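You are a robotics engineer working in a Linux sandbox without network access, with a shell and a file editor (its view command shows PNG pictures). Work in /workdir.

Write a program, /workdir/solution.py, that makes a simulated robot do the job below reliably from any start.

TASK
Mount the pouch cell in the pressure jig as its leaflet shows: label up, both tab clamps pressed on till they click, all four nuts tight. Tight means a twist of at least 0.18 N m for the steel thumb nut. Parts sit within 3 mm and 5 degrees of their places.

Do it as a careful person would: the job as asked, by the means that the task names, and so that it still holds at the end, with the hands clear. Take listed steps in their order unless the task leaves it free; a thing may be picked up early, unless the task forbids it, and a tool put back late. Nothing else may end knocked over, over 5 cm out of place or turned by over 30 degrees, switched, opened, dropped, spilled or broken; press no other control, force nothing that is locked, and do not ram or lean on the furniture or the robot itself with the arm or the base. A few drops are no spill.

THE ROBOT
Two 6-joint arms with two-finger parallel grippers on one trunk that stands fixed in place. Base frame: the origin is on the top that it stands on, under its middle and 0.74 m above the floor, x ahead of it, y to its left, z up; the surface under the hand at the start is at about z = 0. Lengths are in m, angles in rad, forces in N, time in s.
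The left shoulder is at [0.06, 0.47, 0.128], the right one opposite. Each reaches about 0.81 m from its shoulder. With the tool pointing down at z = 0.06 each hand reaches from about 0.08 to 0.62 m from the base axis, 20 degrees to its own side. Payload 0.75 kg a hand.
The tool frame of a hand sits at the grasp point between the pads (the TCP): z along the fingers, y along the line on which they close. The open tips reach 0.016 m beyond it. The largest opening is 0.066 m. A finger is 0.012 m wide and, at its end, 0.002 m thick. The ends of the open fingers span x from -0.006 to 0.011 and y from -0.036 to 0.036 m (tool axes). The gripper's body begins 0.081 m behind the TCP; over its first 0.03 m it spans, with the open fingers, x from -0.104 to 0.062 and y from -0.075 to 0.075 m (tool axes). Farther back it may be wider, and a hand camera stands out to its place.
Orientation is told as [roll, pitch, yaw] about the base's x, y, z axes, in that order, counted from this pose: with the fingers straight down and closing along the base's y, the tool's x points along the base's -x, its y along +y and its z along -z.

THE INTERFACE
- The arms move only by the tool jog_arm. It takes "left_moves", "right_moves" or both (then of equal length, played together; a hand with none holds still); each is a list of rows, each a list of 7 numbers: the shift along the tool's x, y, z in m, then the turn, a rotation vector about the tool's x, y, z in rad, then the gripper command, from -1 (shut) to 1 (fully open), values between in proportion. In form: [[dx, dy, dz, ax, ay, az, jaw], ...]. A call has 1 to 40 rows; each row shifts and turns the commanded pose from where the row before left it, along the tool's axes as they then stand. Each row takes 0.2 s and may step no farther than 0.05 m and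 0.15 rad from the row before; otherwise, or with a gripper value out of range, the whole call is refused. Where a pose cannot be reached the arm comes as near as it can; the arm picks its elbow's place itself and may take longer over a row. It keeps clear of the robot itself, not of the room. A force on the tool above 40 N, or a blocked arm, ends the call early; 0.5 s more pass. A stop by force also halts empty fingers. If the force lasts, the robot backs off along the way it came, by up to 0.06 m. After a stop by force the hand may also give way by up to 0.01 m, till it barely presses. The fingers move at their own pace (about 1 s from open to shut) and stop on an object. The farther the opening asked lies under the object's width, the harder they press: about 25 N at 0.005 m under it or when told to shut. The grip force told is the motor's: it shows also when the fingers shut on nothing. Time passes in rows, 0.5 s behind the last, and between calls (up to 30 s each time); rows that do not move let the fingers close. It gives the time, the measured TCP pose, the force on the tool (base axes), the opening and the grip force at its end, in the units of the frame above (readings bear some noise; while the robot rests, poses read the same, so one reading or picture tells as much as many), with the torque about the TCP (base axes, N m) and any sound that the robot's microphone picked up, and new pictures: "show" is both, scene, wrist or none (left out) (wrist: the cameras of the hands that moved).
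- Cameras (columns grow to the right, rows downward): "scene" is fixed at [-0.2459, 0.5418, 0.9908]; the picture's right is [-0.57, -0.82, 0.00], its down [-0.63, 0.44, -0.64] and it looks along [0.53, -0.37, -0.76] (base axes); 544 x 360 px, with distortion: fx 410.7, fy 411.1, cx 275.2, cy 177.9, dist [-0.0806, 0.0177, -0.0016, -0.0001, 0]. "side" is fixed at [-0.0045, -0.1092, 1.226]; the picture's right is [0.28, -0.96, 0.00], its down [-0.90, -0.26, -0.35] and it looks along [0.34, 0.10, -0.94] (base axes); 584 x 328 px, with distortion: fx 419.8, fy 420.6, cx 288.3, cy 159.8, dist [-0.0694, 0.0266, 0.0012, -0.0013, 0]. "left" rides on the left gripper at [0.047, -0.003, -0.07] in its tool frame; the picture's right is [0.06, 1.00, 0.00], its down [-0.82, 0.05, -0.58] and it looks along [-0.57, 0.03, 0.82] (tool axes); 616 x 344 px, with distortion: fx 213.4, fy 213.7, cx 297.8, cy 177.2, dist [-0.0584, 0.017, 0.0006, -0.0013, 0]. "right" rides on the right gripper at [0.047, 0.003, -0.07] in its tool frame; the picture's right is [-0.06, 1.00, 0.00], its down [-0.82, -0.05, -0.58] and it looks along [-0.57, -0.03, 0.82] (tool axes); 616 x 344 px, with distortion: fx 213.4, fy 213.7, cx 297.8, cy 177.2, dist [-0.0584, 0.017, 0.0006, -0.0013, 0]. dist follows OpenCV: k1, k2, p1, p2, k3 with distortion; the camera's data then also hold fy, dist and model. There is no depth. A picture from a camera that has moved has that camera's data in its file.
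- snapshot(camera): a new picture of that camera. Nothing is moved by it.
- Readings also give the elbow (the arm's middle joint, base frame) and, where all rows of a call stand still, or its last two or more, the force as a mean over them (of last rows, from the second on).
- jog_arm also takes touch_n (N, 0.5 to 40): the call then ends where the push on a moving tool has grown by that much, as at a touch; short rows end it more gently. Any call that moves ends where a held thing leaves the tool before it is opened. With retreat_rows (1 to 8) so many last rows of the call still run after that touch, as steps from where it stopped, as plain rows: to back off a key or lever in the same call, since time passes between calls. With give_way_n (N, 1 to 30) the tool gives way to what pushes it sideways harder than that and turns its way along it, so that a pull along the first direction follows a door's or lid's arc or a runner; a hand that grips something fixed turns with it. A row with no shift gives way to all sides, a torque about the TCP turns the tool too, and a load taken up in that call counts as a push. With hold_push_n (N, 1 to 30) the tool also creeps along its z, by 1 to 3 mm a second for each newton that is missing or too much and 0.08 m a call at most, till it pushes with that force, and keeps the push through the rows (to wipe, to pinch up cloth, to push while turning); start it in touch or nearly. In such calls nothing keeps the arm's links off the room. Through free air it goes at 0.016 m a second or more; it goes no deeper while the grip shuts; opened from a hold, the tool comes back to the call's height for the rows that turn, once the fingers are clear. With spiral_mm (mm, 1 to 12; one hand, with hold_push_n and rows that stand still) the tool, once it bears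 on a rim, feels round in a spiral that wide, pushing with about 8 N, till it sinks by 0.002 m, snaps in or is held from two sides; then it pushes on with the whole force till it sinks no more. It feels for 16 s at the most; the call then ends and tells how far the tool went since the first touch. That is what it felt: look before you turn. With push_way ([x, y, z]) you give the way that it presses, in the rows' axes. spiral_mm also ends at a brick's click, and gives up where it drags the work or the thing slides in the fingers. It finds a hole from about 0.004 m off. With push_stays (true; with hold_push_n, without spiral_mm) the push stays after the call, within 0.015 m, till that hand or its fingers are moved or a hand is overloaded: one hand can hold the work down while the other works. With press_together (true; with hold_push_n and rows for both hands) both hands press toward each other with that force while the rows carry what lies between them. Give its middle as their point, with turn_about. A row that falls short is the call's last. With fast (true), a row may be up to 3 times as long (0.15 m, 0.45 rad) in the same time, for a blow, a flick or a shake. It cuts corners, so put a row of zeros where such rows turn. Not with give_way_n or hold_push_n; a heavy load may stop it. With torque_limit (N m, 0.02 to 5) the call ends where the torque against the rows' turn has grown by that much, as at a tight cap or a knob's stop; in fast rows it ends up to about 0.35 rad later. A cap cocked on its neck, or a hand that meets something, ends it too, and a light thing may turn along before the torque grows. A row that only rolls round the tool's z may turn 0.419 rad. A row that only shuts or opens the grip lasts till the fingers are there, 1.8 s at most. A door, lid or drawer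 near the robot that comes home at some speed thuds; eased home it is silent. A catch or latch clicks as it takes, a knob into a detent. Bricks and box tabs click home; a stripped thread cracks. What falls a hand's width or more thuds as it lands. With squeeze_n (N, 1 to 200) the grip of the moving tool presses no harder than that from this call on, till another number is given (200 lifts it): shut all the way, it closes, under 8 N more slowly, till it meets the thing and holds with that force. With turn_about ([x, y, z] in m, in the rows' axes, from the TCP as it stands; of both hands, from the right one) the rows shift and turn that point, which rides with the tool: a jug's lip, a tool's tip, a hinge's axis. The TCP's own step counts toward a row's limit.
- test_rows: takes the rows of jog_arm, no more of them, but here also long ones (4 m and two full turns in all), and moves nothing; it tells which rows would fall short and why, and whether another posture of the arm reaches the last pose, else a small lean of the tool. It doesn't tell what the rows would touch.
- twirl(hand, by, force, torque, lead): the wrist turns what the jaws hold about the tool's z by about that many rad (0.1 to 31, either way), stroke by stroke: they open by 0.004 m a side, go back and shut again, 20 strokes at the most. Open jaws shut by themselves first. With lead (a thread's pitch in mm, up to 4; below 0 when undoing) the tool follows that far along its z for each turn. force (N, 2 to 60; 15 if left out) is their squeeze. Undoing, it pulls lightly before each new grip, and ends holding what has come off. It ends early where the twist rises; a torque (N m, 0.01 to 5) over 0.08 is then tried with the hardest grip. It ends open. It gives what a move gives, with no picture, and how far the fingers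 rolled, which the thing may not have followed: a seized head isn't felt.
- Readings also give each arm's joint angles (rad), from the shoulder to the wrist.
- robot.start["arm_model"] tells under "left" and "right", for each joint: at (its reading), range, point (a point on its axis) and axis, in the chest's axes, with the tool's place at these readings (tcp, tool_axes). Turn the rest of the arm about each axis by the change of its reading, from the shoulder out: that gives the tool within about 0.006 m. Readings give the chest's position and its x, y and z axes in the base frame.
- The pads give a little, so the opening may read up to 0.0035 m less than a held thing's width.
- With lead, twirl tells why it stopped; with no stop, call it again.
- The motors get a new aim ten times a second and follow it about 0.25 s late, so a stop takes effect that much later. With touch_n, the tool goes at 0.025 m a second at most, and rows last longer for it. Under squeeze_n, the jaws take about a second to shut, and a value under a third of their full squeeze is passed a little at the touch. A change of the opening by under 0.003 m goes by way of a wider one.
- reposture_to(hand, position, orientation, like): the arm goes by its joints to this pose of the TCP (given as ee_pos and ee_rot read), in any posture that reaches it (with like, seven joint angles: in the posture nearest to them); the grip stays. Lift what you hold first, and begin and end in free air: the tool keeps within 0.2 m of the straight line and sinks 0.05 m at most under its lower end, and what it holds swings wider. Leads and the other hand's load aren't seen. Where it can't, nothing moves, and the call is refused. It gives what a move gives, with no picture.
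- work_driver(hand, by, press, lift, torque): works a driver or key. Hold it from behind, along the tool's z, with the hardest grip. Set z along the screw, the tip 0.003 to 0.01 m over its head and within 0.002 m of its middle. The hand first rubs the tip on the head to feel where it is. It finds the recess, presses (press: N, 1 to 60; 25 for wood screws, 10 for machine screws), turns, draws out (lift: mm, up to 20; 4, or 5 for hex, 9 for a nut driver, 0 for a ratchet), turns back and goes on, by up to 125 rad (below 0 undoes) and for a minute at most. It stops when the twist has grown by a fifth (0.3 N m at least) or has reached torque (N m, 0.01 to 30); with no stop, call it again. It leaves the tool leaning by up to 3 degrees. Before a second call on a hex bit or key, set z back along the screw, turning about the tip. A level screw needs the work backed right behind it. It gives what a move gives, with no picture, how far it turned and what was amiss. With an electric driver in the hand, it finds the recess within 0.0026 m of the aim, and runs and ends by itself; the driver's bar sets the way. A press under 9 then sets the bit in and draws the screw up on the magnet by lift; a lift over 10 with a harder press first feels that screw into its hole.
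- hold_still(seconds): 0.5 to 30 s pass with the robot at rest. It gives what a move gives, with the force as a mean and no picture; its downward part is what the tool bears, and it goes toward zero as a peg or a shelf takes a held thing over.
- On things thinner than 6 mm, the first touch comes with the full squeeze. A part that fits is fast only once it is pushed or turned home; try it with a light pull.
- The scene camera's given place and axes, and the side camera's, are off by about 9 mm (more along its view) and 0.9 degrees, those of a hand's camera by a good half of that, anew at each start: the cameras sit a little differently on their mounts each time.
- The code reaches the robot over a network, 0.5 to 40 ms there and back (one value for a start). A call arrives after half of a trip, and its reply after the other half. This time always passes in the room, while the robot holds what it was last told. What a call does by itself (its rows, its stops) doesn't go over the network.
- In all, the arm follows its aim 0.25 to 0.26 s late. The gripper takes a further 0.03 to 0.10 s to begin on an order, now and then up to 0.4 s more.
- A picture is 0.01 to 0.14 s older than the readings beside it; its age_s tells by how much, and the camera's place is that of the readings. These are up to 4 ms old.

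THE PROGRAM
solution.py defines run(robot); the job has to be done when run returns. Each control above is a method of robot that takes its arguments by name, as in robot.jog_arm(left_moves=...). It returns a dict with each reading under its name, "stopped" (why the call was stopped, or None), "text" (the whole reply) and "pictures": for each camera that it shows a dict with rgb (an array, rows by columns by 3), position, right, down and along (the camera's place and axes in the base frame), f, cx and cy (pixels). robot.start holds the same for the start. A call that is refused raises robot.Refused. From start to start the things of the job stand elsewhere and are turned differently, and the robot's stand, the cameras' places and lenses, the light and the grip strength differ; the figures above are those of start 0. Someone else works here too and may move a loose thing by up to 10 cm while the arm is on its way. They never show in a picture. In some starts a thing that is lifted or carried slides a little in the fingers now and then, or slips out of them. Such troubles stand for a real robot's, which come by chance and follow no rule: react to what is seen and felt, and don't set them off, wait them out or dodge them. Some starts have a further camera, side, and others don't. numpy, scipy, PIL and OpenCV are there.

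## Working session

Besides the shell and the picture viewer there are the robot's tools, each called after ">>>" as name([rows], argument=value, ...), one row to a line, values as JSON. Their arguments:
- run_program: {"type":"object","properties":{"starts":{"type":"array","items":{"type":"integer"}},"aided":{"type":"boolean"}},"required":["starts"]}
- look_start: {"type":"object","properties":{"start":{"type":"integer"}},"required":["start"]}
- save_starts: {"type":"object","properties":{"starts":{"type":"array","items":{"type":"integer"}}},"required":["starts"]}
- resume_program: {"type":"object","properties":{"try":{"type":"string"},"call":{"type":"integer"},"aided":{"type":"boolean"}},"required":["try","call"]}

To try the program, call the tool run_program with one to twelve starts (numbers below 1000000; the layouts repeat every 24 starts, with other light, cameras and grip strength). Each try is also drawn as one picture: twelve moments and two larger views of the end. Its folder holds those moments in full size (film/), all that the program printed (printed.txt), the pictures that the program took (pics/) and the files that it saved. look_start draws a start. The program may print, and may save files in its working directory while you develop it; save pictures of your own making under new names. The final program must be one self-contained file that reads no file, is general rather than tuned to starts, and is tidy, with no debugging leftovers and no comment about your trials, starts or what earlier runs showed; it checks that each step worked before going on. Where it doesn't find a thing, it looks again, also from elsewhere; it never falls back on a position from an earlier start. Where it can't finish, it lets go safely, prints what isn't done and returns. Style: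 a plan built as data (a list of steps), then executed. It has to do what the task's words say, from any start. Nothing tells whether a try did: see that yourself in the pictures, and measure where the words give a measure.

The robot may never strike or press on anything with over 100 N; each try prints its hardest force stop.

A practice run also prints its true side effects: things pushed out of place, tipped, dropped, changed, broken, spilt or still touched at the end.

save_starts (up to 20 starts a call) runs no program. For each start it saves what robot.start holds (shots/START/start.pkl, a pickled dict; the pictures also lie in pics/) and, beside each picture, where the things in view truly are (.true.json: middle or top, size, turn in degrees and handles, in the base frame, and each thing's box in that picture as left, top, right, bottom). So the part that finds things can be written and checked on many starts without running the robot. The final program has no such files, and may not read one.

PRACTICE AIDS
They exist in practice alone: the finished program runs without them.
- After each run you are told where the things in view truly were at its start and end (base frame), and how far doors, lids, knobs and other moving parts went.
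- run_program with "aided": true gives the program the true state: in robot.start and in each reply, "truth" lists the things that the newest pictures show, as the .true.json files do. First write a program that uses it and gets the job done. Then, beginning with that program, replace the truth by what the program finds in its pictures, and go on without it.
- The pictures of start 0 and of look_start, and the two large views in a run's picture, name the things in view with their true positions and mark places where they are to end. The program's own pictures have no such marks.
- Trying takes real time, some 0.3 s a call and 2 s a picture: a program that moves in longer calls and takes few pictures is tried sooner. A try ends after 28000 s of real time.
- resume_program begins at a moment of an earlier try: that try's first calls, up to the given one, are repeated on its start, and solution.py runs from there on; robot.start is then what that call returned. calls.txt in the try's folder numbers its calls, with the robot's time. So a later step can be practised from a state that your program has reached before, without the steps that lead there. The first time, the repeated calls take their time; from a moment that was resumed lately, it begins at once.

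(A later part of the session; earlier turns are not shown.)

```bash
cd /workdir && cat src/45_search* src/50_plan*
```

```text
# ---------------------------------------------------------------- searching

class Evidence:
    """For a grid of points over the table: how far the views agree on each colour there."""

    CELL, LAYER, LAYERS, RIM = 2 * MM, 3 * MM, 14, 50

    def __init__(self, views, low, high):
        self.low = np.array(low)
        columns, rows = ((np.array(high) - low) / self.CELL).astype(int) + 1
        self.places = self.low + self.CELL * np.dstack(np.meshgrid(range(columns), range(rows)))
        sums = np.zeros((self.LAYERS, rows, columns, len(COLOURS)), np.float32)
        for view in views:
            steepness = np.maximum(-view.rig.pixel_rays @ np.float32(view.camera[2, :3]), 0)
            weight = (view.open_pixels() > 0) * steepness ** 4 * np.float32(0.25 / view.eye[2]) ** 2
            planes = view.tints * weight[..., None]
            for level, layer in enumerate(sums):
                grid = [[self.CELL, 0, low[0]], [0, self.CELL, low[1]], [0, 0, level * self.LAYER], [0, 0, 1]]
                layer += cv2.warpPerspective(planes, view.projection @ grid, (columns, rows),
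                                             flags=cv2.INTER_LINEAR | cv2.WARP_INVERSE_MAP)
        total = sums[..., list(COLOURS).index("mirror")] / 255 + 0.02
        self.shares = {colour: np.pad(np.uint8(sums[..., i] / total), [(0, 0)] + 2 * [(self.RIM, self.RIM)])
                       for i, colour in enumerate(COLOURS)}

    def mean(self, colour, points):
        """For each place: the mean share of the colour at these offsets from it."""
        rows, columns = self.places.shape[:2]
        total = np.zeros((rows, columns), np.uint16)
        for x, y, z in np.round(points / [self.CELL, self.CELL, self.LAYER]).astype(int) + [self.RIM, self.RIM, 0]:
            total += self.shares[colour][min(max(z, 0), self.LAYERS - 1), y:y + rows, x:x + columns]
        return total / np.float32(255 * len(points))

    def match(self, shape, pose):
        """For each place: how like the shape, lying so, the colours are."""
        seen = ~shape.hides(shape.spots, carry(inverse(pose), 10 * UP))
        spots, colours = carry(pose, shape.spots[seen]), shape.colours[seen]
        names, counts = np.unique(colours, return_counts=True)
        weights = np.float32(counts ** 0.3 / (counts ** 0.3).sum())
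        score = np.prod([(self.mean(name, thinned(spots[colours == name], 50)) + 0.02) ** weight
                         for name, weight in zip(names, weights)], axis=0)
        outline, main = carry(pose, shape.skin), names[counts.argmax()]
        around = outline[np.argmax(outline @ spokes(12).T, axis=0)] + 7 * MM * spokes(12)
        around[:, 2] = outline[:, 2].max()
        return score if main == "metal" else score * (1 - 0.8 * self.mean(main, around))

    def proposals(self, kind, free, count):
        """Groups of likely poses at the `count` likeliest of the free places."""
        peaks = []
        for rest, floor in itertools.product(kind.rests(), (0.0, MAT_TOP)):
            pose = shifted(rest, floor * UP)
            score = cv2.GaussianBlur(self.match(kind.shape, pose), (0, 0), 0.6) * free
            for _ in range(count):
                _, best, _, (x, y) = cv2.minMaxLoc(score)
                peaks.append((best, self.places[y, x], shifted(pose, [*self.places[y, x], 0])))
                cv2.circle(score, (x, y), 7, 0, -1)
        groups = []
        for best, place, pose in sorted(peaks, key=lambda peak: -peak[0]):
            poses = next((poses for middle, poses in groups if length(middle - place) < 14 * MM), None)
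            if poses is not None:
                poses.append(pose)
            elif best > 0.15:
                groups.append((place, [pose]))
        return [poses for _, poses in groups[:count]]

    def mat_poses(self):
        """Both ways in which the mat can lie on the largest patch of its colour."""
        blue = cv2.morphologyEx(np.uint8(self.mean("mat", MAT_TOP * UP[None]) > 0.5), cv2.MORPH_OPEN, np.ones((5, 5)))
        outlines = cv2.findContours(blue, cv2.RETR_EXTERNAL, cv2.CHAIN_APPROX_SIMPLE)[0]
        if not outlines:
            raise Trouble("the kit mat is not in sight")
        middle, (width, depth), degrees = cv2.minAreaRect(max(outlines, key=cv2.contourArea))
        return [frame([*(self.low + self.CELL * np.array(middle)), 0],
                      about(2, (degrees + 90 * (width > depth) + flip) * DEG)) for flip in (0, 180)]


def thinned(points, count):
    return points[np.random.default_rng(0).permutation(len(points))[:count]]


@dataclass(eq=False)
class Body:
    kind: Kind
    pose: np.ndarray
    score: float = 0.0
    seat: np.ndarray = None     # once mounted, its pose on the jig

    @property
    def middle(self):
        return carry(self.pose, self.kind.shape.middle)

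    @property
    def skin(self):
        return carry(self.pose, self.kind.shape.skin)

    def distance(self, points):
        return self.kind.shape.distance(carry(inverse(self.pose), points))


class Bench:
    """What is known to lie where."""

    CONVINCING = 0.2

    def __init__(self, mat, shoulder):
        self.mat, self.shoulder = mat, shoulder
        self.bodies = [mat, Body(Kind("robot", 1, robot_shape(shoulder), 2 * np.pi), np.eye(4))]
        self.mishaps = []       # tool poses that were aimed for when something went wrong

    def loose(self, kind):
        return [body for body in self.bodies if body.kind is kind and body.seat is None]

    def near(self, place, reach, *but):
        """(shape, pose) of the bodies that come within reach of a place."""
        return [(body.kind.shape, body.pose) for body in self.bodies
                if body not in but and length((body.pose[:3, 3] - place)[:2]) < reach + body.kind.shape.size]

    def shown(self, body, views):
        return agreement(body.kind.shape, body.pose, views, self.near(body.middle, 0.06, body))

    def floor(self, points):
        """The height of the table, the mat or the arm's foot under points."""
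        return MAT_TOP * ((np.abs(carry(inverse(self.mat.pose), points)[..., :2]) < MAT_HALF).all(-1)
                          | (((points - self.shoulder) @ spokes(8).T).max(-1) < FOOT_HALF))

    def hover(self, kind, pose):
        """How far a part at this pose is above what it should rest on."""
        skin = carry(pose, kind.shape.skin)
        floor = np.min([self.floor(skin + 2 * MM * aside) for aside in spokes(4)], axis=0)
        return (skin[:, 2] - floor).min() - kind.foot

    def laid_flat(self, kind, pose):
        """The nearest pose in which the part lies in one of its usual ways."""
        ups = [pose[:3, :3] @ kind.lying(*way)[2, :3] for way in kind.ways]
        middle = carry(pose, kind.shape.middle)
        pose = frame(middle, rot(np.cross(max(ups, key=lambda up: up[2]), UP))) @ shifted(pose, -middle)
        return shifted(pose, -self.hover(kind, pose) * UP)

    def plausible(self, kind, pose, others):
        """From 0 to 1: whether a part at this pose rests on the floor or on others, and is not sunk into them."""
        skin = carry(pose, kind.shape.skin)
        gaps = np.min([skin[:, 2] + MM, *(shape.distance(carry(inverse(at), skin)) for shape, at in others)], axis=0)
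        hover = min(self.hover(kind, pose), max(gaps.min(), 0))
        return ((gaps < -1.5 * MM).mean() < 0.3) / (1 + (hover / (5 * MM)) ** 2)

    def examine(self, kind, poses, views, on_floor=True):
        """The resting body that fits best when starting from the first few different ones among the poses."""
        others = self.near(poses[0][:3, 3], 0.06)
        distinct, found = [], []
        for pose in poses:
            pose = shifted(pose, -on_floor * self.hover(kind, pose) * UP)
            if len(distinct) < 1 + 2 * len(kind.ways) and not any(alike(kind, pose, other) for other in distinct):
                distinct.append(pose)
        for pose in distinct:
            free = kind.righted(fit(kind.shape, pose, views, others, doubt_of(5, 2.5, 8, 12)))
            flat = fit(kind.shape, self.laid_flat(kind, free), views, others, doubt_of(3, 0.3, 0.4, 8), (3, 2))
            for fitted, credit in ((free, 0.93), (flat, 1.0)):
                credit *= self.plausible(kind, fitted, others)
                found.append(Body(kind, kind.righted(fitted), credit * agreement(kind.shape, fitted, views, others)))
        return max(found, key=lambda body: body.score)

    def search(self, kind, evidence, views):
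        """Adds those of a kind that are still missing, as far as the views show them."""
        missing = kind.count - sum(body.kind is kind for body in self.bodies)
        if not missing:
            return
        free = np.ones(evidence.places.shape[:2], np.uint8)
        for body in self.bodies:
            for piece in body.kind.shape.pieces[body.kind is MAT:]:
                cells = (carry(body.pose, piece.points)[:, :2] - evidence.low) / evidence.CELL
                cv2.fillConvexPoly(free, cv2.convexHull(cells.round().astype(np.int32)), 0)
        found = [self.examine(kind, poses, best_views(views, carry(poses[0], kind.shape.spots), 4))
                 for poses in evidence.proposals(kind, free, missing + 2)]
        self.last=found #DBG
        for body in sorted(found, key=lambda body: -body.score):
            free = all(other.distance(body.middle[None])[0] > 2 * MM for other in self.bodies if other.kind is not MAT)
            if missing and free and body.score > self.CONVINCING:
                self.bodies.append(body)
                missing -= 1


def alike(kind, pose, other):
    turn = inverse(other) @ pose
    angle = length(rotvec(turn[:3, :3])) if kind.period else length(turn[:3, 2] - UP)
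    return length(carry(turn, kind.shape.middle) - kind.shape.middle) < 8 * MM and angle < 20 * DEG


def best_views(views, points, count):
    def worth(view):
        return view.pixels(points)[1].mean() * view.eye[2] / length(view.eye - points.mean(0)) ** 3

    return sorted(views, key=worth)[-count:]


def level_on_mat(rig, views):
    """Finds the mat and shifts the frame so that the table under it lies level at height zero."""
    poses = [fit(MAT.shape, pose, views, [], doubt_of(5, 8, 1.5, 1), (12, 6, 3, 2))
             for pose in Evidence(views, *WORK_AREA).mat_poses()]
    seen = max(poses, key=lambda pose: agreement(MAT.shape, pose, views, []))
    level = frame(seen[:3, 3] * [1, 1, 0], about(2, heading(seen)))
    rig.stand = level @ inverse(seen) @ rig.stand
    for view in views:
        view.place()
    return Body(MAT, level)


# ---------------------------------------------------------------- choosing grips

WIDEST = 0.066
STEEPEST = 56 * DEG
LIFT = 0.04
SQUEEZE = 0.008             # so far under a part's width the fingers press their hardest
WAIST_ROOM = 0.093          # the hand is kept this far from the arm's upright axis,
FOOT_ROOM = 0.116           # and the fingers this far from the middle of the arm's foot
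LEAFLET_SLANT = 60 * DEG    # it leans back from somewhere behind the mat
CLUTTER_HEIGHT = 0.085      # allowed for on either side of the mat


@dataclass
class Grip:
    taking: np.ndarray      # the tool's pose in the part's frame before the fingers close
    hold: np.ndarray        # the same once they have closed and drawn the part square
    width: float
    gape: float             # the opening with which the fingers come down
    end: np.ndarray         # the part's pose where it is let go
    cost: float             # how awkward it is to take the part so


@functools.cache
def holds(kind):
    """All ways to hold a kind: the tool poses in its frame, the widths, and which of them serve to mount it."""
    found = []
    for pinch in kind.pinches:
        square = about(2, np.pi / 2 * (not pinch.axis)) @ about(0, np.pi / 2 * (pinch.axis == 2))
        spins = [turned(yaw) for yaw in np.arange(0, 360, 15 if pinch.axis is None else 360) * DEG]
        flips = [0] if len(spins) > 1 else [0, np.pi]
        for spin, flip, pitch in itertools.product(spins, flips, np.arange(0, 360, 5) * DEG):
            pose = (spin @ frame(MM * np.array(pinch.point), square @ about(1, pitch) @ about(2, flip))
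                    @ frame((-pinch.ahead * MM, 0, -PINCH_DEPTH)))
            if hand(round(pinch.width) + 6).distance(carry(inverse(pose), kind.shape.skin)).min() > 1.5 * MM:
                found.append((pose, pinch.width * MM, pinch.mounts and pose[2, 2] < -0.999))
    return [np.array(column) for column in zip(*found)]


class Planner:
    """Weighs tool poses by reach, slant and room round the hand."""

    def __init__(self, rig, bench, part):
        self.rig, self.part, self.mat, self.floor, self.mishaps = rig, part, bench.mat.pose, bench.floor, bench.mishaps
        skins = np.vstack([body.skin for body in bench.bodies if body is not part])
        self.obstacles = skins[skins[:, 2] > MAT_TOP + 0.5 * MM]
        on_mat = carry(inverse(self.mat), (part or bench.mat).skin)
        self.fence = np.maximum(MAT_HALF + MM * np.array([25, 38]),
                                [on_mat[:, 0].max() + 15 * MM, np.abs(on_mat[:, 1]).max() + 3 * MM])

    def room(self, tool, gape):
        """How near the hand comes to things, to the table, or to what may stand beyond the mat."""
        shape = hand(round(gape / MM))
        points = carry(tool, shape.points)
        height = points[:, 2] - self.floor(points - MM * np.sign(points - self.mat[:3, 3]))
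        if height.min() < 0.5 * MM:
            return -np.inf
        x, y, z = carry(inverse(self.mat), points).T
        inside = np.minimum(self.fence[0] - x + z / np.tan(LEAFLET_SLANT),
                            np.maximum(self.fence[1] - np.abs(y), z - CLUTTER_HEIGHT))
        near = self.obstacles[length((self.obstacles - tool[:3, 3])[:, :2]) < 0.1 + 1.5 * self.obstacles[:, 2]]
        upper = shape.points[:, 2] < -0.05
        from_waist = self.rig.kinematics.distance(points[upper]).min() - WAIST_ROOM
        from_foot = length(points[~upper] - self.rig.kinematics.shoulder * [1, 1, 0.47]).min() - FOOT_ROOM
        return min(inside.min(), from_waist, from_foot, height[upper].min(),
                   shape.distance(carry(inverse(tool), near)).min() if len(near) else 1)

    def passage(self, tool, gape, load):
        """The room round the hand and, if `load` gives its pose in the tool frame, round the held part."""
        room = min(self.room(tool, gape), tool[2, 3] - 22 * MM)
        if load is not None:
            part = Body(self.part.kind, tool @ load)
            near = self.obstacles[length(self.obstacles - part.middle) < 0.12]
            room = min(room, part.skin[:, 2].min() - MAT_TOP, *np.sort(part.distance(near))[:1])
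        return room

    def mishaps_near(self, tool):
        return sum(length((tool - other)[:3, 3] * [1, 1, 0.3]) < 0.025
                   and length(rotvec(tool[:3, :3].T @ other[:3, :3])) < 0.4 for other in self.mishaps)

    def strain(self, tool):
        """The cost of a pose for the arm alone; it has to be reached from above."""
        q = self.rig.joints(tool)
        if q is None or self.rig.joints(shifted(tool, LIFT * UP), 0.07) is None:
            return np.inf
        return ((lean(tool) / (30 * DEG)) ** 2 + (tool[2, 1] / 0.25) ** 2 + 0.15 * q[5] ** 2 + 0.3 * q[3] ** 2
                + 0.6 * (q[2] < 0.65) + 3 * self.mishaps_near(tool))

    def viewpoints(self):
        """Three tool poses close over the part, with the camera on different sides of it."""
        middle = self.part.middle
        for pitch, roll, distance, side in sorted(
                itertools.product(np.arange(-45, 70, 5) * DEG, (0, -0.3, 0.3), (0.08, 0.11, 0.14), (0, -1, 1)),
                key=lambda choice: np.abs(choice) @ [1, 1.5, 8, 0.3]):
            over = pointing_down(middle, self.rig.kinematics.bearing(middle), pitch, roll) @ frame((0, 0, -distance))
            poses = [over @ turned(side + turn * (1.9 - 0.7 * abs(side))) for turn in (-1, 0, 1)]
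            if (all(self.rig.joints(pose) is not None and not self.mishaps_near(pose) for pose in poses)
                    and all(self.room(pose, WIDEST) > 12 * MM for pose in poses)):
                return poses
        raise Trouble(f"the {self.part.kind.name} cannot be looked at closely")

    def choose(self, ends, straight, skew=0.0):
        """The best grip with which the part can be taken and brought to one of the (pose, cost) ends.

        With a skew the fingers come down turned by that angle, and turn the part as they close.
        """
        poses, widths, mounting = holds(self.part.kind)
        squared = frame(self.part.middle) @ turned(skew) @ shifted(self.part.pose, -self.part.middle)
        tools = squared @ poses
        usable = (tools[:, 2, 2] < -np.cos(STEEPEST)) & (np.abs(tools[:, 2, 1]) < 0.5) & (mounting | (not straight))
        lopsided = (length(poses[:, :3] @ (0, 0, PINCH_DEPTH, 1) - self.part.kind.shape.middle) / 0.015) ** 2
        best, least = None, 40.0
        for strain, i in sorted((self.strain(tools[i]) + lopsided[i], i) for i in np.flatnonzero(usable)):
            options = [(cost + self.strain(end @ poses[i]), end) for end, cost in ends
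                       if strain + cost < least and (end @ poses[i])[2, 2] < -np.cos(STEEPEST)]
            options = sorted(options, key=first)[:6]
            if not options or strain + options[0][0] >= least:
                continue
            taking, tool, gape = self.approach(tools[i], widths[i] + 0.02 * abs(skew),
                                               -tools[i][:3, 2] if straight else UP)
            hold = inverse(squared) @ tool
            for cost, end in options:
                cost += strain + taking
                if cost < least and (cost := cost + crowding(self.room(end @ hold, widths[i] + 4 * MM))) < least:
                    best, least = Grip(inverse(self.part.pose) @ tool, hold, widths[i], gape, end,
                                       strain + taking + 10 * abs(skew)), cost
        return best

    def detour(self):
        """The best grip with which to take the part and set it down handily."""
        ends, grips = self.stopovers(), []
        for skew in (0.0, -0.25, 0.25, -0.45, 0.45):
            if all(grip.cost > 10 * abs(skew) + 4 for grip in grips) and (grip := self.choose(ends, False, skew)):
                grips.append(grip)
        return min(grips, key=lambda grip: grip.cost, default=None)

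    def approach(self, tool, width, upward):
        """The cost, pose and opening for a pinch; where room is short it is taken higher and opened less."""
        best = (np.inf, tool, width)
        for (rise, shallow), (slack, narrow) in itertools.product(((0, 0), (1.6, 0.7), (3.2, 2.5)),
                                                                  ((15, 0), (10, 0.3), (6, 1))):
            if shallow + narrow < best[0] and width + slack * MM < WIDEST + MM:
                raised, gape = shifted(tool, rise * MM * upward), width + slack * MM
                best = min(best, (shallow + narrow + crowding(self.room(raised, gape)), raised, gape), key=first)
        return best

    def stopovers(self):
        """(pose, cost) for each way to let the part go just over a free place so that it can be taken better."""
        kind, spot = self.part.kind, frame(self.free_spot() + MM * UP)
        return [(spot @ turned(yaw) @ kind.lying(axis, degrees + flip), 8 * (rank > 0))
                for rank, (axis, degrees) in enumerate(kind.ways) if degrees < 180
                for flip in ((0, 180) if kind.flips else (0,)) for yaw in np.arange(0, 360, 30) * DEG]

    def landing(self, grip):
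        """The best pose in which to set the part down as it is now held."""
        options = [(cost + self.strain(end @ grip.hold), end) for end, cost in self.stopovers()]
        options = [(cost + crowding(self.room(shifted(end @ grip.hold, MM * UP), grip.width + 4 * MM)), end)
                   for cost, end in sorted(options, key=first)[:12]]
        spot, middle = self.free_spot(), self.part.middle
        as_held = (turned(self.rig.kinematics.bearing(spot) - self.rig.kinematics.bearing(middle))
                   @ shifted(self.part.pose, -middle))
        lowest = min(carry(as_held, self.part.kind.shape.skin)[:, 2].min(),
                     carry(as_held @ grip.hold, hand(round(grip.width / MM)).points)[:, 2].min())
        return min([*options, (30, shifted(as_held, spot + (MM - lowest) * UP))], key=first)[1]

    def free_spot(self):
        """A level place within easy reach, far from all things and near the part."""
        grid = np.array([[x, y, 0] for x in np.arange(0.1, 0.5, 0.01) for y in np.arange(0, 0.48, 0.01)])
        gap = cKDTree(self.obstacles[:, :2]).query(grid[:, :2])[0]
        tall = cKDTree(self.obstacles[self.obstacles[:, 2] > 0.05, :2]).query(grid[:, :2])[0]
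        edge = np.abs((np.abs(carry(inverse(self.mat), grid)[:, :2]) - MAT_HALF).max(1))
        reach = self.rig.kinematics.distance(grid)
        worth = np.minimum(gap, 0.06) + 0.5 * np.minimum(tall, 0.12) - 0.06 * length(grid - self.part.middle)
        spot = grid[np.argmax(worth - (edge < 0.028) - (reach > 0.5) - (reach < 0.22))]
        return spot + self.floor(spot) * UP


def crowding(room):
    return 5 * np.exp(-room / (2.5 * MM)) + 0.5 * np.exp(-room / (10 * MM)) if room > -1.5 * MM else np.inf


def first(pair):
    return pair[0]
```

```bash
cd /workdir && cat src/60_arm* src/70_job*
```

```text
# ---------------------------------------------------------------- moving the arm

class Arm:
    """Drives the soft, sticking joints to true tool poses."""

    # For each joint, in rad: a fixed share and a share for each metre of reach.
    STICKING = 0.001 * np.array([[2.2, -2, 7.5, 2.3, 3.5, 2.3], [0, 33, 0, 0, 0, 0]])
    SAG = 0.001 * np.array([[0, -2, 8.5, 0, -1, 0], [0, 45, 0, 0, 0, 0]])

    def __init__(self, robot):
        self.robot = robot
        self.rig = Rig(robot.start)
        self.jaws = WIDEST
        self.aim = None             # the joint angles now commanded
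        self.goal = None            # where the last move was meant to take the tool
        self.bias = np.zeros(6)     # by how much the tool has lately had to be aimed off, as shift and turn
        self.sounds = []
        self.note(robot.start)

    def note(self, reply):
        self.reply = reply
        self.q = self.rig.kinematics.read(reply)
        self.opening = reply[HAND + "_opening"]
        self.sounds += re.findall(r"\w+", " ".join(re.findall(r"heard: (.*)", reply["text"])))
        if 'heard' in reply['text']: log('   HEARD',re.findall(r"heard: (.*)", reply["text"]),NCALL) #DBG

    def resync(self):
        """Makes the commanded pose, from which the rows count, a known one."""
        self.aim, self.bias = self.q, np.zeros(6)
        self.note(self.robot.reposture_to(hand=HAND, position=self.reply[HAND + "_ee_pos"],
                                          orientation=self.reply[HAND + "_ee_rot"],
                                          like=self.reply[HAND + "_joint angles"]))

    @property
    def tool(self):
        return self.rig.tool(self.q)

    @property
    def resisted(self):
        """Whether the last turn ended at its torque limit."""
        return "torque grew" in self.reply["text"]

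    def joints(self, pose):
        q = self.rig.joints(pose, 0.02)
        if q is None:
            raise Trouble("the arm does not reach the pose it needs")
        return q

    def aim_for(self, q, change=0.0):
        """The command that brings the joints to q when they move by that change, or keeps them there."""
        kinematics = self.rig.kinematics
        slope = kinematics.jacobian(q)
        off = np.linalg.solve(slope.T @ slope + 1e-3 * np.eye(6), slope.T @ self.bias)
        load = [1, kinematics.distance(carry(kinematics.forward(q), (0, 0, -0.12)))]
        return q + off - load @ self.SAG + load @ self.STICKING * np.clip(change / 0.002, -1, 1)

    def play(self, aims, **options):
        """One row for each set of commanded joint angles."""
        poses = [self.rig.kinematics.forward(q) for q in [self.aim, *aims]]
        jaw = float(np.clip(2 * self.jaws / WIDEST - 1, -1, 1))
        longest = np.array([0.049, 0.149]) * (3 if options.get("fast") else 1)
        rows = []
        for start, goal in zip(poses, poses[1:]):
            count = int((length(untwist(inverse(start) @ goal).reshape(2, 3)) / longest).max()) + 1
            stops = [between(start, goal, i / count) for i in range(count + 1)]
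            rows += [[*untwist(inverse(a) @ b).round(9).tolist(), jaw] for a, b in zip(stops, stops[1:])]
        for i in range(0, len(rows), 40):
            self.note(self.robot.jog_arm(**{HAND + "_moves": rows[i:i + 40]}, **options))
            if self.resisted:
                break
            if self.reply["stopped"] or "out of reach" in self.reply["text"]:
                self.aim = self.q
                log('   STOP',NCALL,self.reply['text'].split('\n')[-1][:300]) #DBG
                raise Trouble("the arm did not get through: " + (self.reply["stopped"] or "out of reach"))
        self.aim = self.q if "now the measured" in self.reply["text"] else aims[-1]

    def look(self):
        return View(self.rig, {**self.reply, "pictures": self.robot.snapshot(camera=HAND)["pictures"]})

    def swing(self, *poses, step=0.04, turn=0.36):
        """Moves quickly through poses in free air, by the joints."""
        way = [self.q]
        for pose in poses:
            start, goal = way[-1], self.joints(pose)
            tools = [self.rig.tool(q) for q in np.linspace(start, goal, 9)]
            hops = np.array([untwist(inverse(a) @ b) for a, b in zip(tools, tools[1:])])
            count = int(8 * max(length(hops[:, :3]).max() / step, length(hops[:, 3:]).max() / turn)) + 1
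            way += list(np.linspace(start, goal, count + 1)[1:])
        self.follow(way, fast=True)

    def follow(self, way, wait=0, **options):
        """Leads the joints along a way, after some still rows; then the lead is taken back."""
        self.goal = self.rig.tool(way[-1])
        aims = [self.aim_for(b, 3 * (b - a)) for a, b in zip(way, way[1:])]
        self.play([self.aim] * wait + aims + aims[-1:] + [self.aim_for(way[-1])], **options)

    def line(self, start, goal, step):
        move = untwist(inverse(start) @ goal)
        count = int(max(length(move[:3]) / step, length(move[3:]) / 0.08)) + 1
        way = [self.rig.joints(between(start, goal, i / count), 0.02) for i in range(1, count)]
        return [q for q in way if q is not None] + [self.joints(goal)]

    def push(self, goal, step=4 * MM):
        """Moves along a straight line on which something may be touched."""
        self.follow([self.q, *self.line(self.tool, goal, step)])

    def glide(self, *goals, step=8 * MM):
        """Moves along straight lines through free air."""
        poses = [self.tool, *goals]
        self.follow([self.q] + [q for a, b in zip(poses, goals) for q in self.line(a, b, step)])
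        GL.append((len(goals),self.miss(goals[-1]),self.bias.copy(),self.q,self.reply['t'])) #DBG
        self.learn()

    def learn(self):
        """Corrects the aim by what the last move, made in free air, has missed."""
        short, turn = (self.goal - self.tool)[:3, 3], rotvec(self.goal[:3, :3] @ self.tool[:3, :3].T)
        self.bias += np.r_[short * np.clip(np.abs(short) / (2 * MM), 0.4, 0.85), 0.2 * turn]
        self.bias = np.clip(self.bias, -0.01, 0.01)

    def miss(self, goal):
        """How far the point between the fingertips is from where the goal would put it."""
        return (self.tool - goal)[:3] @ (0, 0, PINCH_DEPTH, 1)

    def settle(self, goal, within):
        """Comes down on a pose again and again until the fingertips are true to it."""
        for _ in range(4):
            if length(self.miss(goal) * [1, 1, 0.4]) < within:
                break
            self.glide(shifted(goal, 5 * MM * UP), shifted(goal, 5 * MM * UP), goal, step=4 * MM)
        log('   settle',_,self.miss(goal)/MM,'bias',self.bias[:3]*1e3) #DBG

    def open(self, opening):
        """Brings the fingers to an opening, or onto what is between them."""
        self.jaws = min(opening, WIDEST)
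        for _ in range(3):
            self.play([self.aim] * 2)
            squeezing = self.opening > self.jaws and self.reply[HAND + "_gripper_force"] > 12
            if squeezing or abs(self.opening - self.jaws) < MM:
                break


# ---------------------------------------------------------------- looking, taking and carrying

# Poses from which the table is surveyed: bearing and reach from the shoulder, height, turn, pitch and roll.
SURVEY = [(-0.4, 0.48, 0.16, 0.7, -0.3, 0), (-0.3, 0.36, 0.15, 0.7, -0.45, 0), (0.0, 0.36, 0.15, -0.7, -0.45, 0),
          (-0.5, 0.45, 0.18, -1.3, -0.1, 0.25), (-0.75, 0.42, 0.2, -2.2, -0.1, 0), (-1.1, 0.2, 0.15, 0, -0.45, 0),
          (-1.45, 0.33, 0.22, -0.3, -0.35, 0), (-1.3, 0.44, 0.16, -0.3, -0.45, 0), (-1.25, 0.5, 0.15, -0.4, -0.3, 0),
          (-1.2, 0.55, 0.18, -0.7, 0.15, 0), (-1.0, 0.55, 0.2, -0.7, 0.25, 0), (-0.8, 0.6, 0.15, 0, 0.3, 0),
          (-0.8, 0.55, 0.18, 0, 0.15, 0), (-1.0, 0.5, 0.18, 1.2, -0.1, -0.25), (-0.7, 0.42, 0.2, 2.7, -0.1, 0),
          (-0.75, 0.34, 0.17, 1.2, -0.2, 0.3), (-0.6, 0.2, 0.17, 0.4, -0.4, 0), (-0.8, 0.36, 0.3, 0, -0.15, 0)]

# Ways in which a part may have slid between the fingertips, in the tool frame; the first is not at all.
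SLIDES = [frame((x * MM, 0, PINCH_DEPTH + z * MM), about(1, degrees * DEG)) @ frame((0, 0, -PINCH_DEPTH))
          for degrees in (0, -12, 12, -26, 26) for x, z in ((0, 0), (-4, 0), (4, 0), (0, 4))]


class Handler:
    """Finds, takes and carries parts."""

    def __init__(self, robot):
        self.arm = Arm(robot)
        self.rig = self.arm.rig
        self.bench = None
        self.held = None        # the body between the fingers
        self.grip = None

    def tour(self, nudge=0.0):
        """Pictures of the whole work area; a nudge takes them from other places."""
        views = []
        for bearing, reach, height, turn, pitch, roll in SURVEY:
            place = self.rig.kinematics.shoulder * [1, 1, 0] + about(2, bearing) @ [reach - abs(nudge) / 15, 0, height]
            self.arm.swing(pointing_down(place, bearing + turn + nudge, pitch, roll))
            views.append(self.arm.look())
        return views

    def get_bearings(self):
        """Learns the errors of the arm and its camera, and where all things lie."""
        self.arm.resync()
        views = self.tour()
        self.rig.balance(views)
        matches = match_features(views)
        if calibrate(self.rig, views, matches) < 150:
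            raise Trouble("the pictures of the table do not fit together")
        self.bench = Bench(level_on_mat(self.rig, views), self.rig.kinematics.shoulder)
        self.bench.search(JIG, Evidence(views, *WORK_AREA), views)
        for jig in self.bench.loose(JIG):
            calibrate(self.rig, views, matches, (JIG.shape, fit(JIG.shape, jig.pose, views, [], doubt_of(2, 2, 2, 2))))
        self.bench = Bench(level_on_mat(self.rig, views), self.rig.kinematics.shoulder)
        self.take_stock(views)

    def take_stock(self, views):
        """Forgets the loose parts that are no longer where they were, and searches for all missing ones."""
        for body in [body for kind in KINDS[1:] for body in self.bench.loose(kind)]:
            if self.bench.shown(body, best_views(views, body.skin, 4)) < Bench.CONVINCING:
                self.bench.bodies.remove(body)
        evidence = Evidence(views, *WORK_AREA)
        for kind in KINDS:
            self.bench.search(kind, evidence, views)
            log(kind.name,[(b.middle[:2]/MM,round(b.score,2).__float__()) for b in self.bench.loose(kind)]) #DBG

    def raised(self, pose, height):
        """Poses that lead straight up to a height, drawn in where the reach ends."""
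        poses = []
        for z in np.linspace(pose[2, 3], height, int(max(0, height - pose[2, 3]) / 0.03 + 1.9))[1:]:
            pose = shifted(pose, (z - pose[2, 3]) * UP)
            inward = 5 * MM * unit((self.rig.kinematics.shoulder - pose[:3, 3]) * [1, 1, 0])
            pose = next((drawn for n in range(12) if self.rig.joints(drawn := shifted(pose, n * inward)) is not None),
                        pose)
            poses.append(pose)
        return poses

    def travel(self, goal):
        """Goes to a pose by the lowest way that leaves room round the hand and its load."""
        planner = Planner(self.rig, self.bench, self.held)
        start, gape = self.arm.tool, max(self.arm.opening, self.arm.jaws)
        load = self.held and inverse(self.grip.hold)
        ends = [(pose[:3, 3], planner.passage(pose, gape, load) - 3 * MM) for pose in (start, goal)]

        def clear(tool):
            needed = min(15 * MM, *(room + 0.25 * length(tool[:3, 3] - place) for place, room in ends))
            return planner.passage(tool, gape, load) > needed

        for height in (0.0, 0.08, 0.12, 0.16, 0.2):
            up, down = self.raised(start, height), [goal, *self.raised(goal, height)][::-1]
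            across = np.linspace(self.arm.joints(up[-1]) if up else self.arm.q, self.arm.joints(down[0]), 25)
            if all(clear(self.rig.tool(q)) for q in across):
                break
        corners = [*up, *up[-1:], *down[:-1][:1], *down]
        self.arm.swing(*corners, step=0.031 if self.held else 0.04)

    def look_round(self, body):
        """Three close pictures of a body from different sides."""
        self.arm.jaws = WIDEST
        poses = Planner(self.rig, self.bench, body).viewpoints()
        views = []
        for pose in sorted(poses, key=lambda pose: -self.arm.q[5] * self.rig.joints(pose)[5]):
            self.travel(pose)
            views.append(self.arm.look())
        return views

    def inspect(self, body):
        """Finds a loose body anew in close pictures; gives None if it is not there."""
        views = self.look_round(body)
        self.bench.bodies.remove(body)
        evidence = Evidence(views, body.middle[:2] - 0.05, body.middle[:2] + 0.05)
        free = length(evidence.places - body.middle[:2]) < 0.03
        found = max([self.bench.examine(body.kind, [body.pose], views, on_floor=False)]
                    + [self.bench.examine(body.kind, poses, views) for poses in evidence.proposals(body.kind, free, 1)],
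                    key=lambda each: each.score)
        log(' inspect',body.kind.name,found.middle/MM,'moved',(found.middle-body.middle)/MM,'lean %.0f score %.2f'%(lean(found.pose)/DEG,found.score));SHOW(views,found) #DBG
        if found.score < Bench.CONVINCING:
            return None
        self.bench.bodies.append(found)
        return found

    def find(self, kind):
        """A loose part of a kind, freshly seen; the table is surveyed again while none is."""
        for nudge in (None, 0.0, 0.2, -0.2):
            if nudge is not None:
                self.clear_off()
                self.take_stock(self.tour(nudge))
            for body in sorted(self.bench.loose(kind), key=lambda each: -each.score):
                if body := self.inspect(body):
                    return body
        raise Trouble(f"no loose {kind.name} is in sight")

    def clear_off(self):
        """Draws the empty hand up above everything."""
        if poses := self.raised(self.arm.tool, 0.17):
            self.arm.swing(*poses)
        self.arm.jaws = WIDEST

    def confirm(self, body):
        """Looks whether a body is still in its place, and sharpens its pose."""
        view = self.arm.look()
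        blockers = self.bench.near(body.middle, 0.06, body)
        pose = fit(body.kind.shape, body.pose, [view], blockers, doubt_of(2, 0.3, 0.5, 3))
        score = agreement(body.kind.shape, pose, [view], blockers)
        log('  confirm',(pose-body.pose)[:3,3]/MM,'%.2f'%score) #DBG
        body.pose = pose
        SHOW([view],body) #DBG
        if score < 0.5 * body.score:
            raise Trouble(f"the {body.kind.name} is no longer where it was")

    def take(self, body, grip):
        """Closes the fingers on a body and lifts it."""
        arm = self.arm
        arm.jaws = grip.gape
        self.travel(shifted(body.pose @ grip.taking, LIFT * UP))
        if abs(arm.opening - grip.gape) > 1.5 * MM:
            arm.open(grip.gape)
        self.confirm(body)
        arm.glide(shifted(body.pose @ grip.taking, 0.6 * LIFT * UP))
        arm.glide(shifted(body.pose @ grip.taking, 4 * MM * UP))
        self.confirm(body)
        around = body.pose @ grip.taking
        arm.settle(around, 0.7 * MM)
        if length(arm.miss(around)) > 4 * MM:
            raise Trouble(f"the fingers do not get down round the {body.kind.name}")
        arm.open(grip.width - SQUEEZE)
        grip.hold = grip.hold @ twist(untwist(inverse(around) @ arm.tool) * [1, 0, 1, 0, 1, 0])
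        self.held, self.grip = body, grip
        log('  closed %.1f %.1fN'%(arm.opening/MM,arm.reply['left_gripper_force'])) #DBG
        if not self.holding():
            raise Trouble(f"the fingers have not closed on the {body.kind.name} as they should")
        arm.glide(*self.raised(arm.tool, arm.tool[2, 3] + 0.9 * LIFT))
        self.check_hold(arm.look())

    def holding(self):
        return -4.5 * MM < self.arm.opening - self.grip.width < 2.5 * MM

    def check_hold(self, view):
        """Measures how the held part sits in the fingers; gives the angle by which it has turned in them."""
        body, grip, shape = self.held, self.grip, self.held.kind.shape
        if not self.holding():
            raise Trouble(f"the fingers do not hold the {body.kind.name} as they should")
        found = []
        for slide in SLIDES:
            pose = fit(shape, view.tool @ slide @ inverse(grip.hold), [view], [], doubt_of(2, 1, 4, 4), (8, 4, 2, 2))
            found.append((edge_agreement(shape, pose, [view], []), pose))
            if found[0][0] > 0.56:
                break
        score, pose = clearly_best(found)
        d=untwist(grip.hold@inverse(view.tool)@pose);log('  hold',d[:3]/MM,d[3:]/DEG,'%.2f/%.2f n%d'%(score,found[0][0],len(found)),'open %.1f'%(self.arm.opening/MM),NCALL);SHOW([view],Body(body.kind,pose)) #DBG
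        if score < Bench.CONVINCING:
            raise Trouble(f"the {body.kind.name} is not to be seen in the fingers")
        before, grip.hold = grip.hold, inverse(pose) @ view.tool
        body.pose = pose
        return length(untwist(inverse(before) @ grip.hold)[3:])

    def let_go(self, slack, rise=LIFT):
        """Opens the fingers a little and draws them off upward."""
        self.held.pose = self.arm.tool @ inverse(self.grip.hold)
        self.held = None
        self.arm.open(self.grip.width + slack)
        self.arm.glide(*self.raised(self.arm.tool, self.arm.tool[2, 3] + rise), step=12 * MM)

    def set_down(self):
        """Puts the held part on a free place."""
        for _ in range(3):
            end = Planner(self.rig, self.bench, self.held).landing(self.grip)
            self.travel(shifted(end @ self.grip.hold, LIFT * UP))
            if self.check_hold(self.arm.look()) < 4 * DEG:
                break
        self.arm.glide(shifted(end @ self.grip.hold, 6 * MM * UP))
        self.arm.push(end @ self.grip.hold)
        self.let_go(12 * MM)

    def fetch(self, kind, seat):
        """Gets a part into the fingers, square for its seat; awkward ones are first set down handily."""
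        body = self.find(kind)
        for _ in range(4):
            planner = Planner(self.rig, self.bench, body)
            direct = planner.choose([(seat @ spin, 0) for spin in kind.spins()], True)
            detour = None if direct and direct.cost < 6 else planner.detour()
            log(' plan',direct and round(direct.cost,1),detour and (round(detour.cost,1).item(),round(lean(body.pose@detour.hold)/DEG))) #DBG
            if direct and (not detour or direct.cost < detour.cost + 4):
                return self.take(body, direct)
            if not detour:
                break
            self.take(body, detour)
            self.set_down()
            body = self.inspect(body) or self.find(kind)
        body.score = 0.0
        raise Trouble(f"there is no way to grip the {kind.name}")

    def recover(self):
        """Gets the hand empty and above everything after an attempt that went wrong."""
        arm = self.arm
        if self.bench:
            self.bench.mishaps.append(arm.goal)
        if self.held:
            self.held.pose = arm.tool @ inverse(self.grip.hold)
            if not self.holding():
                self.held.pose = self.bench.laid_flat(self.held.kind, self.held.pose)
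                self.held = None
        if not self.held:
            arm.open(arm.opening + 8 * MM)
        for pose in self.raised(arm.tool, 0.16)[-1:]:
            arm.push(pose, 10 * MM)
        arm.resync()
        if self.held:
            self.set_down()
        self.clear_off()
```

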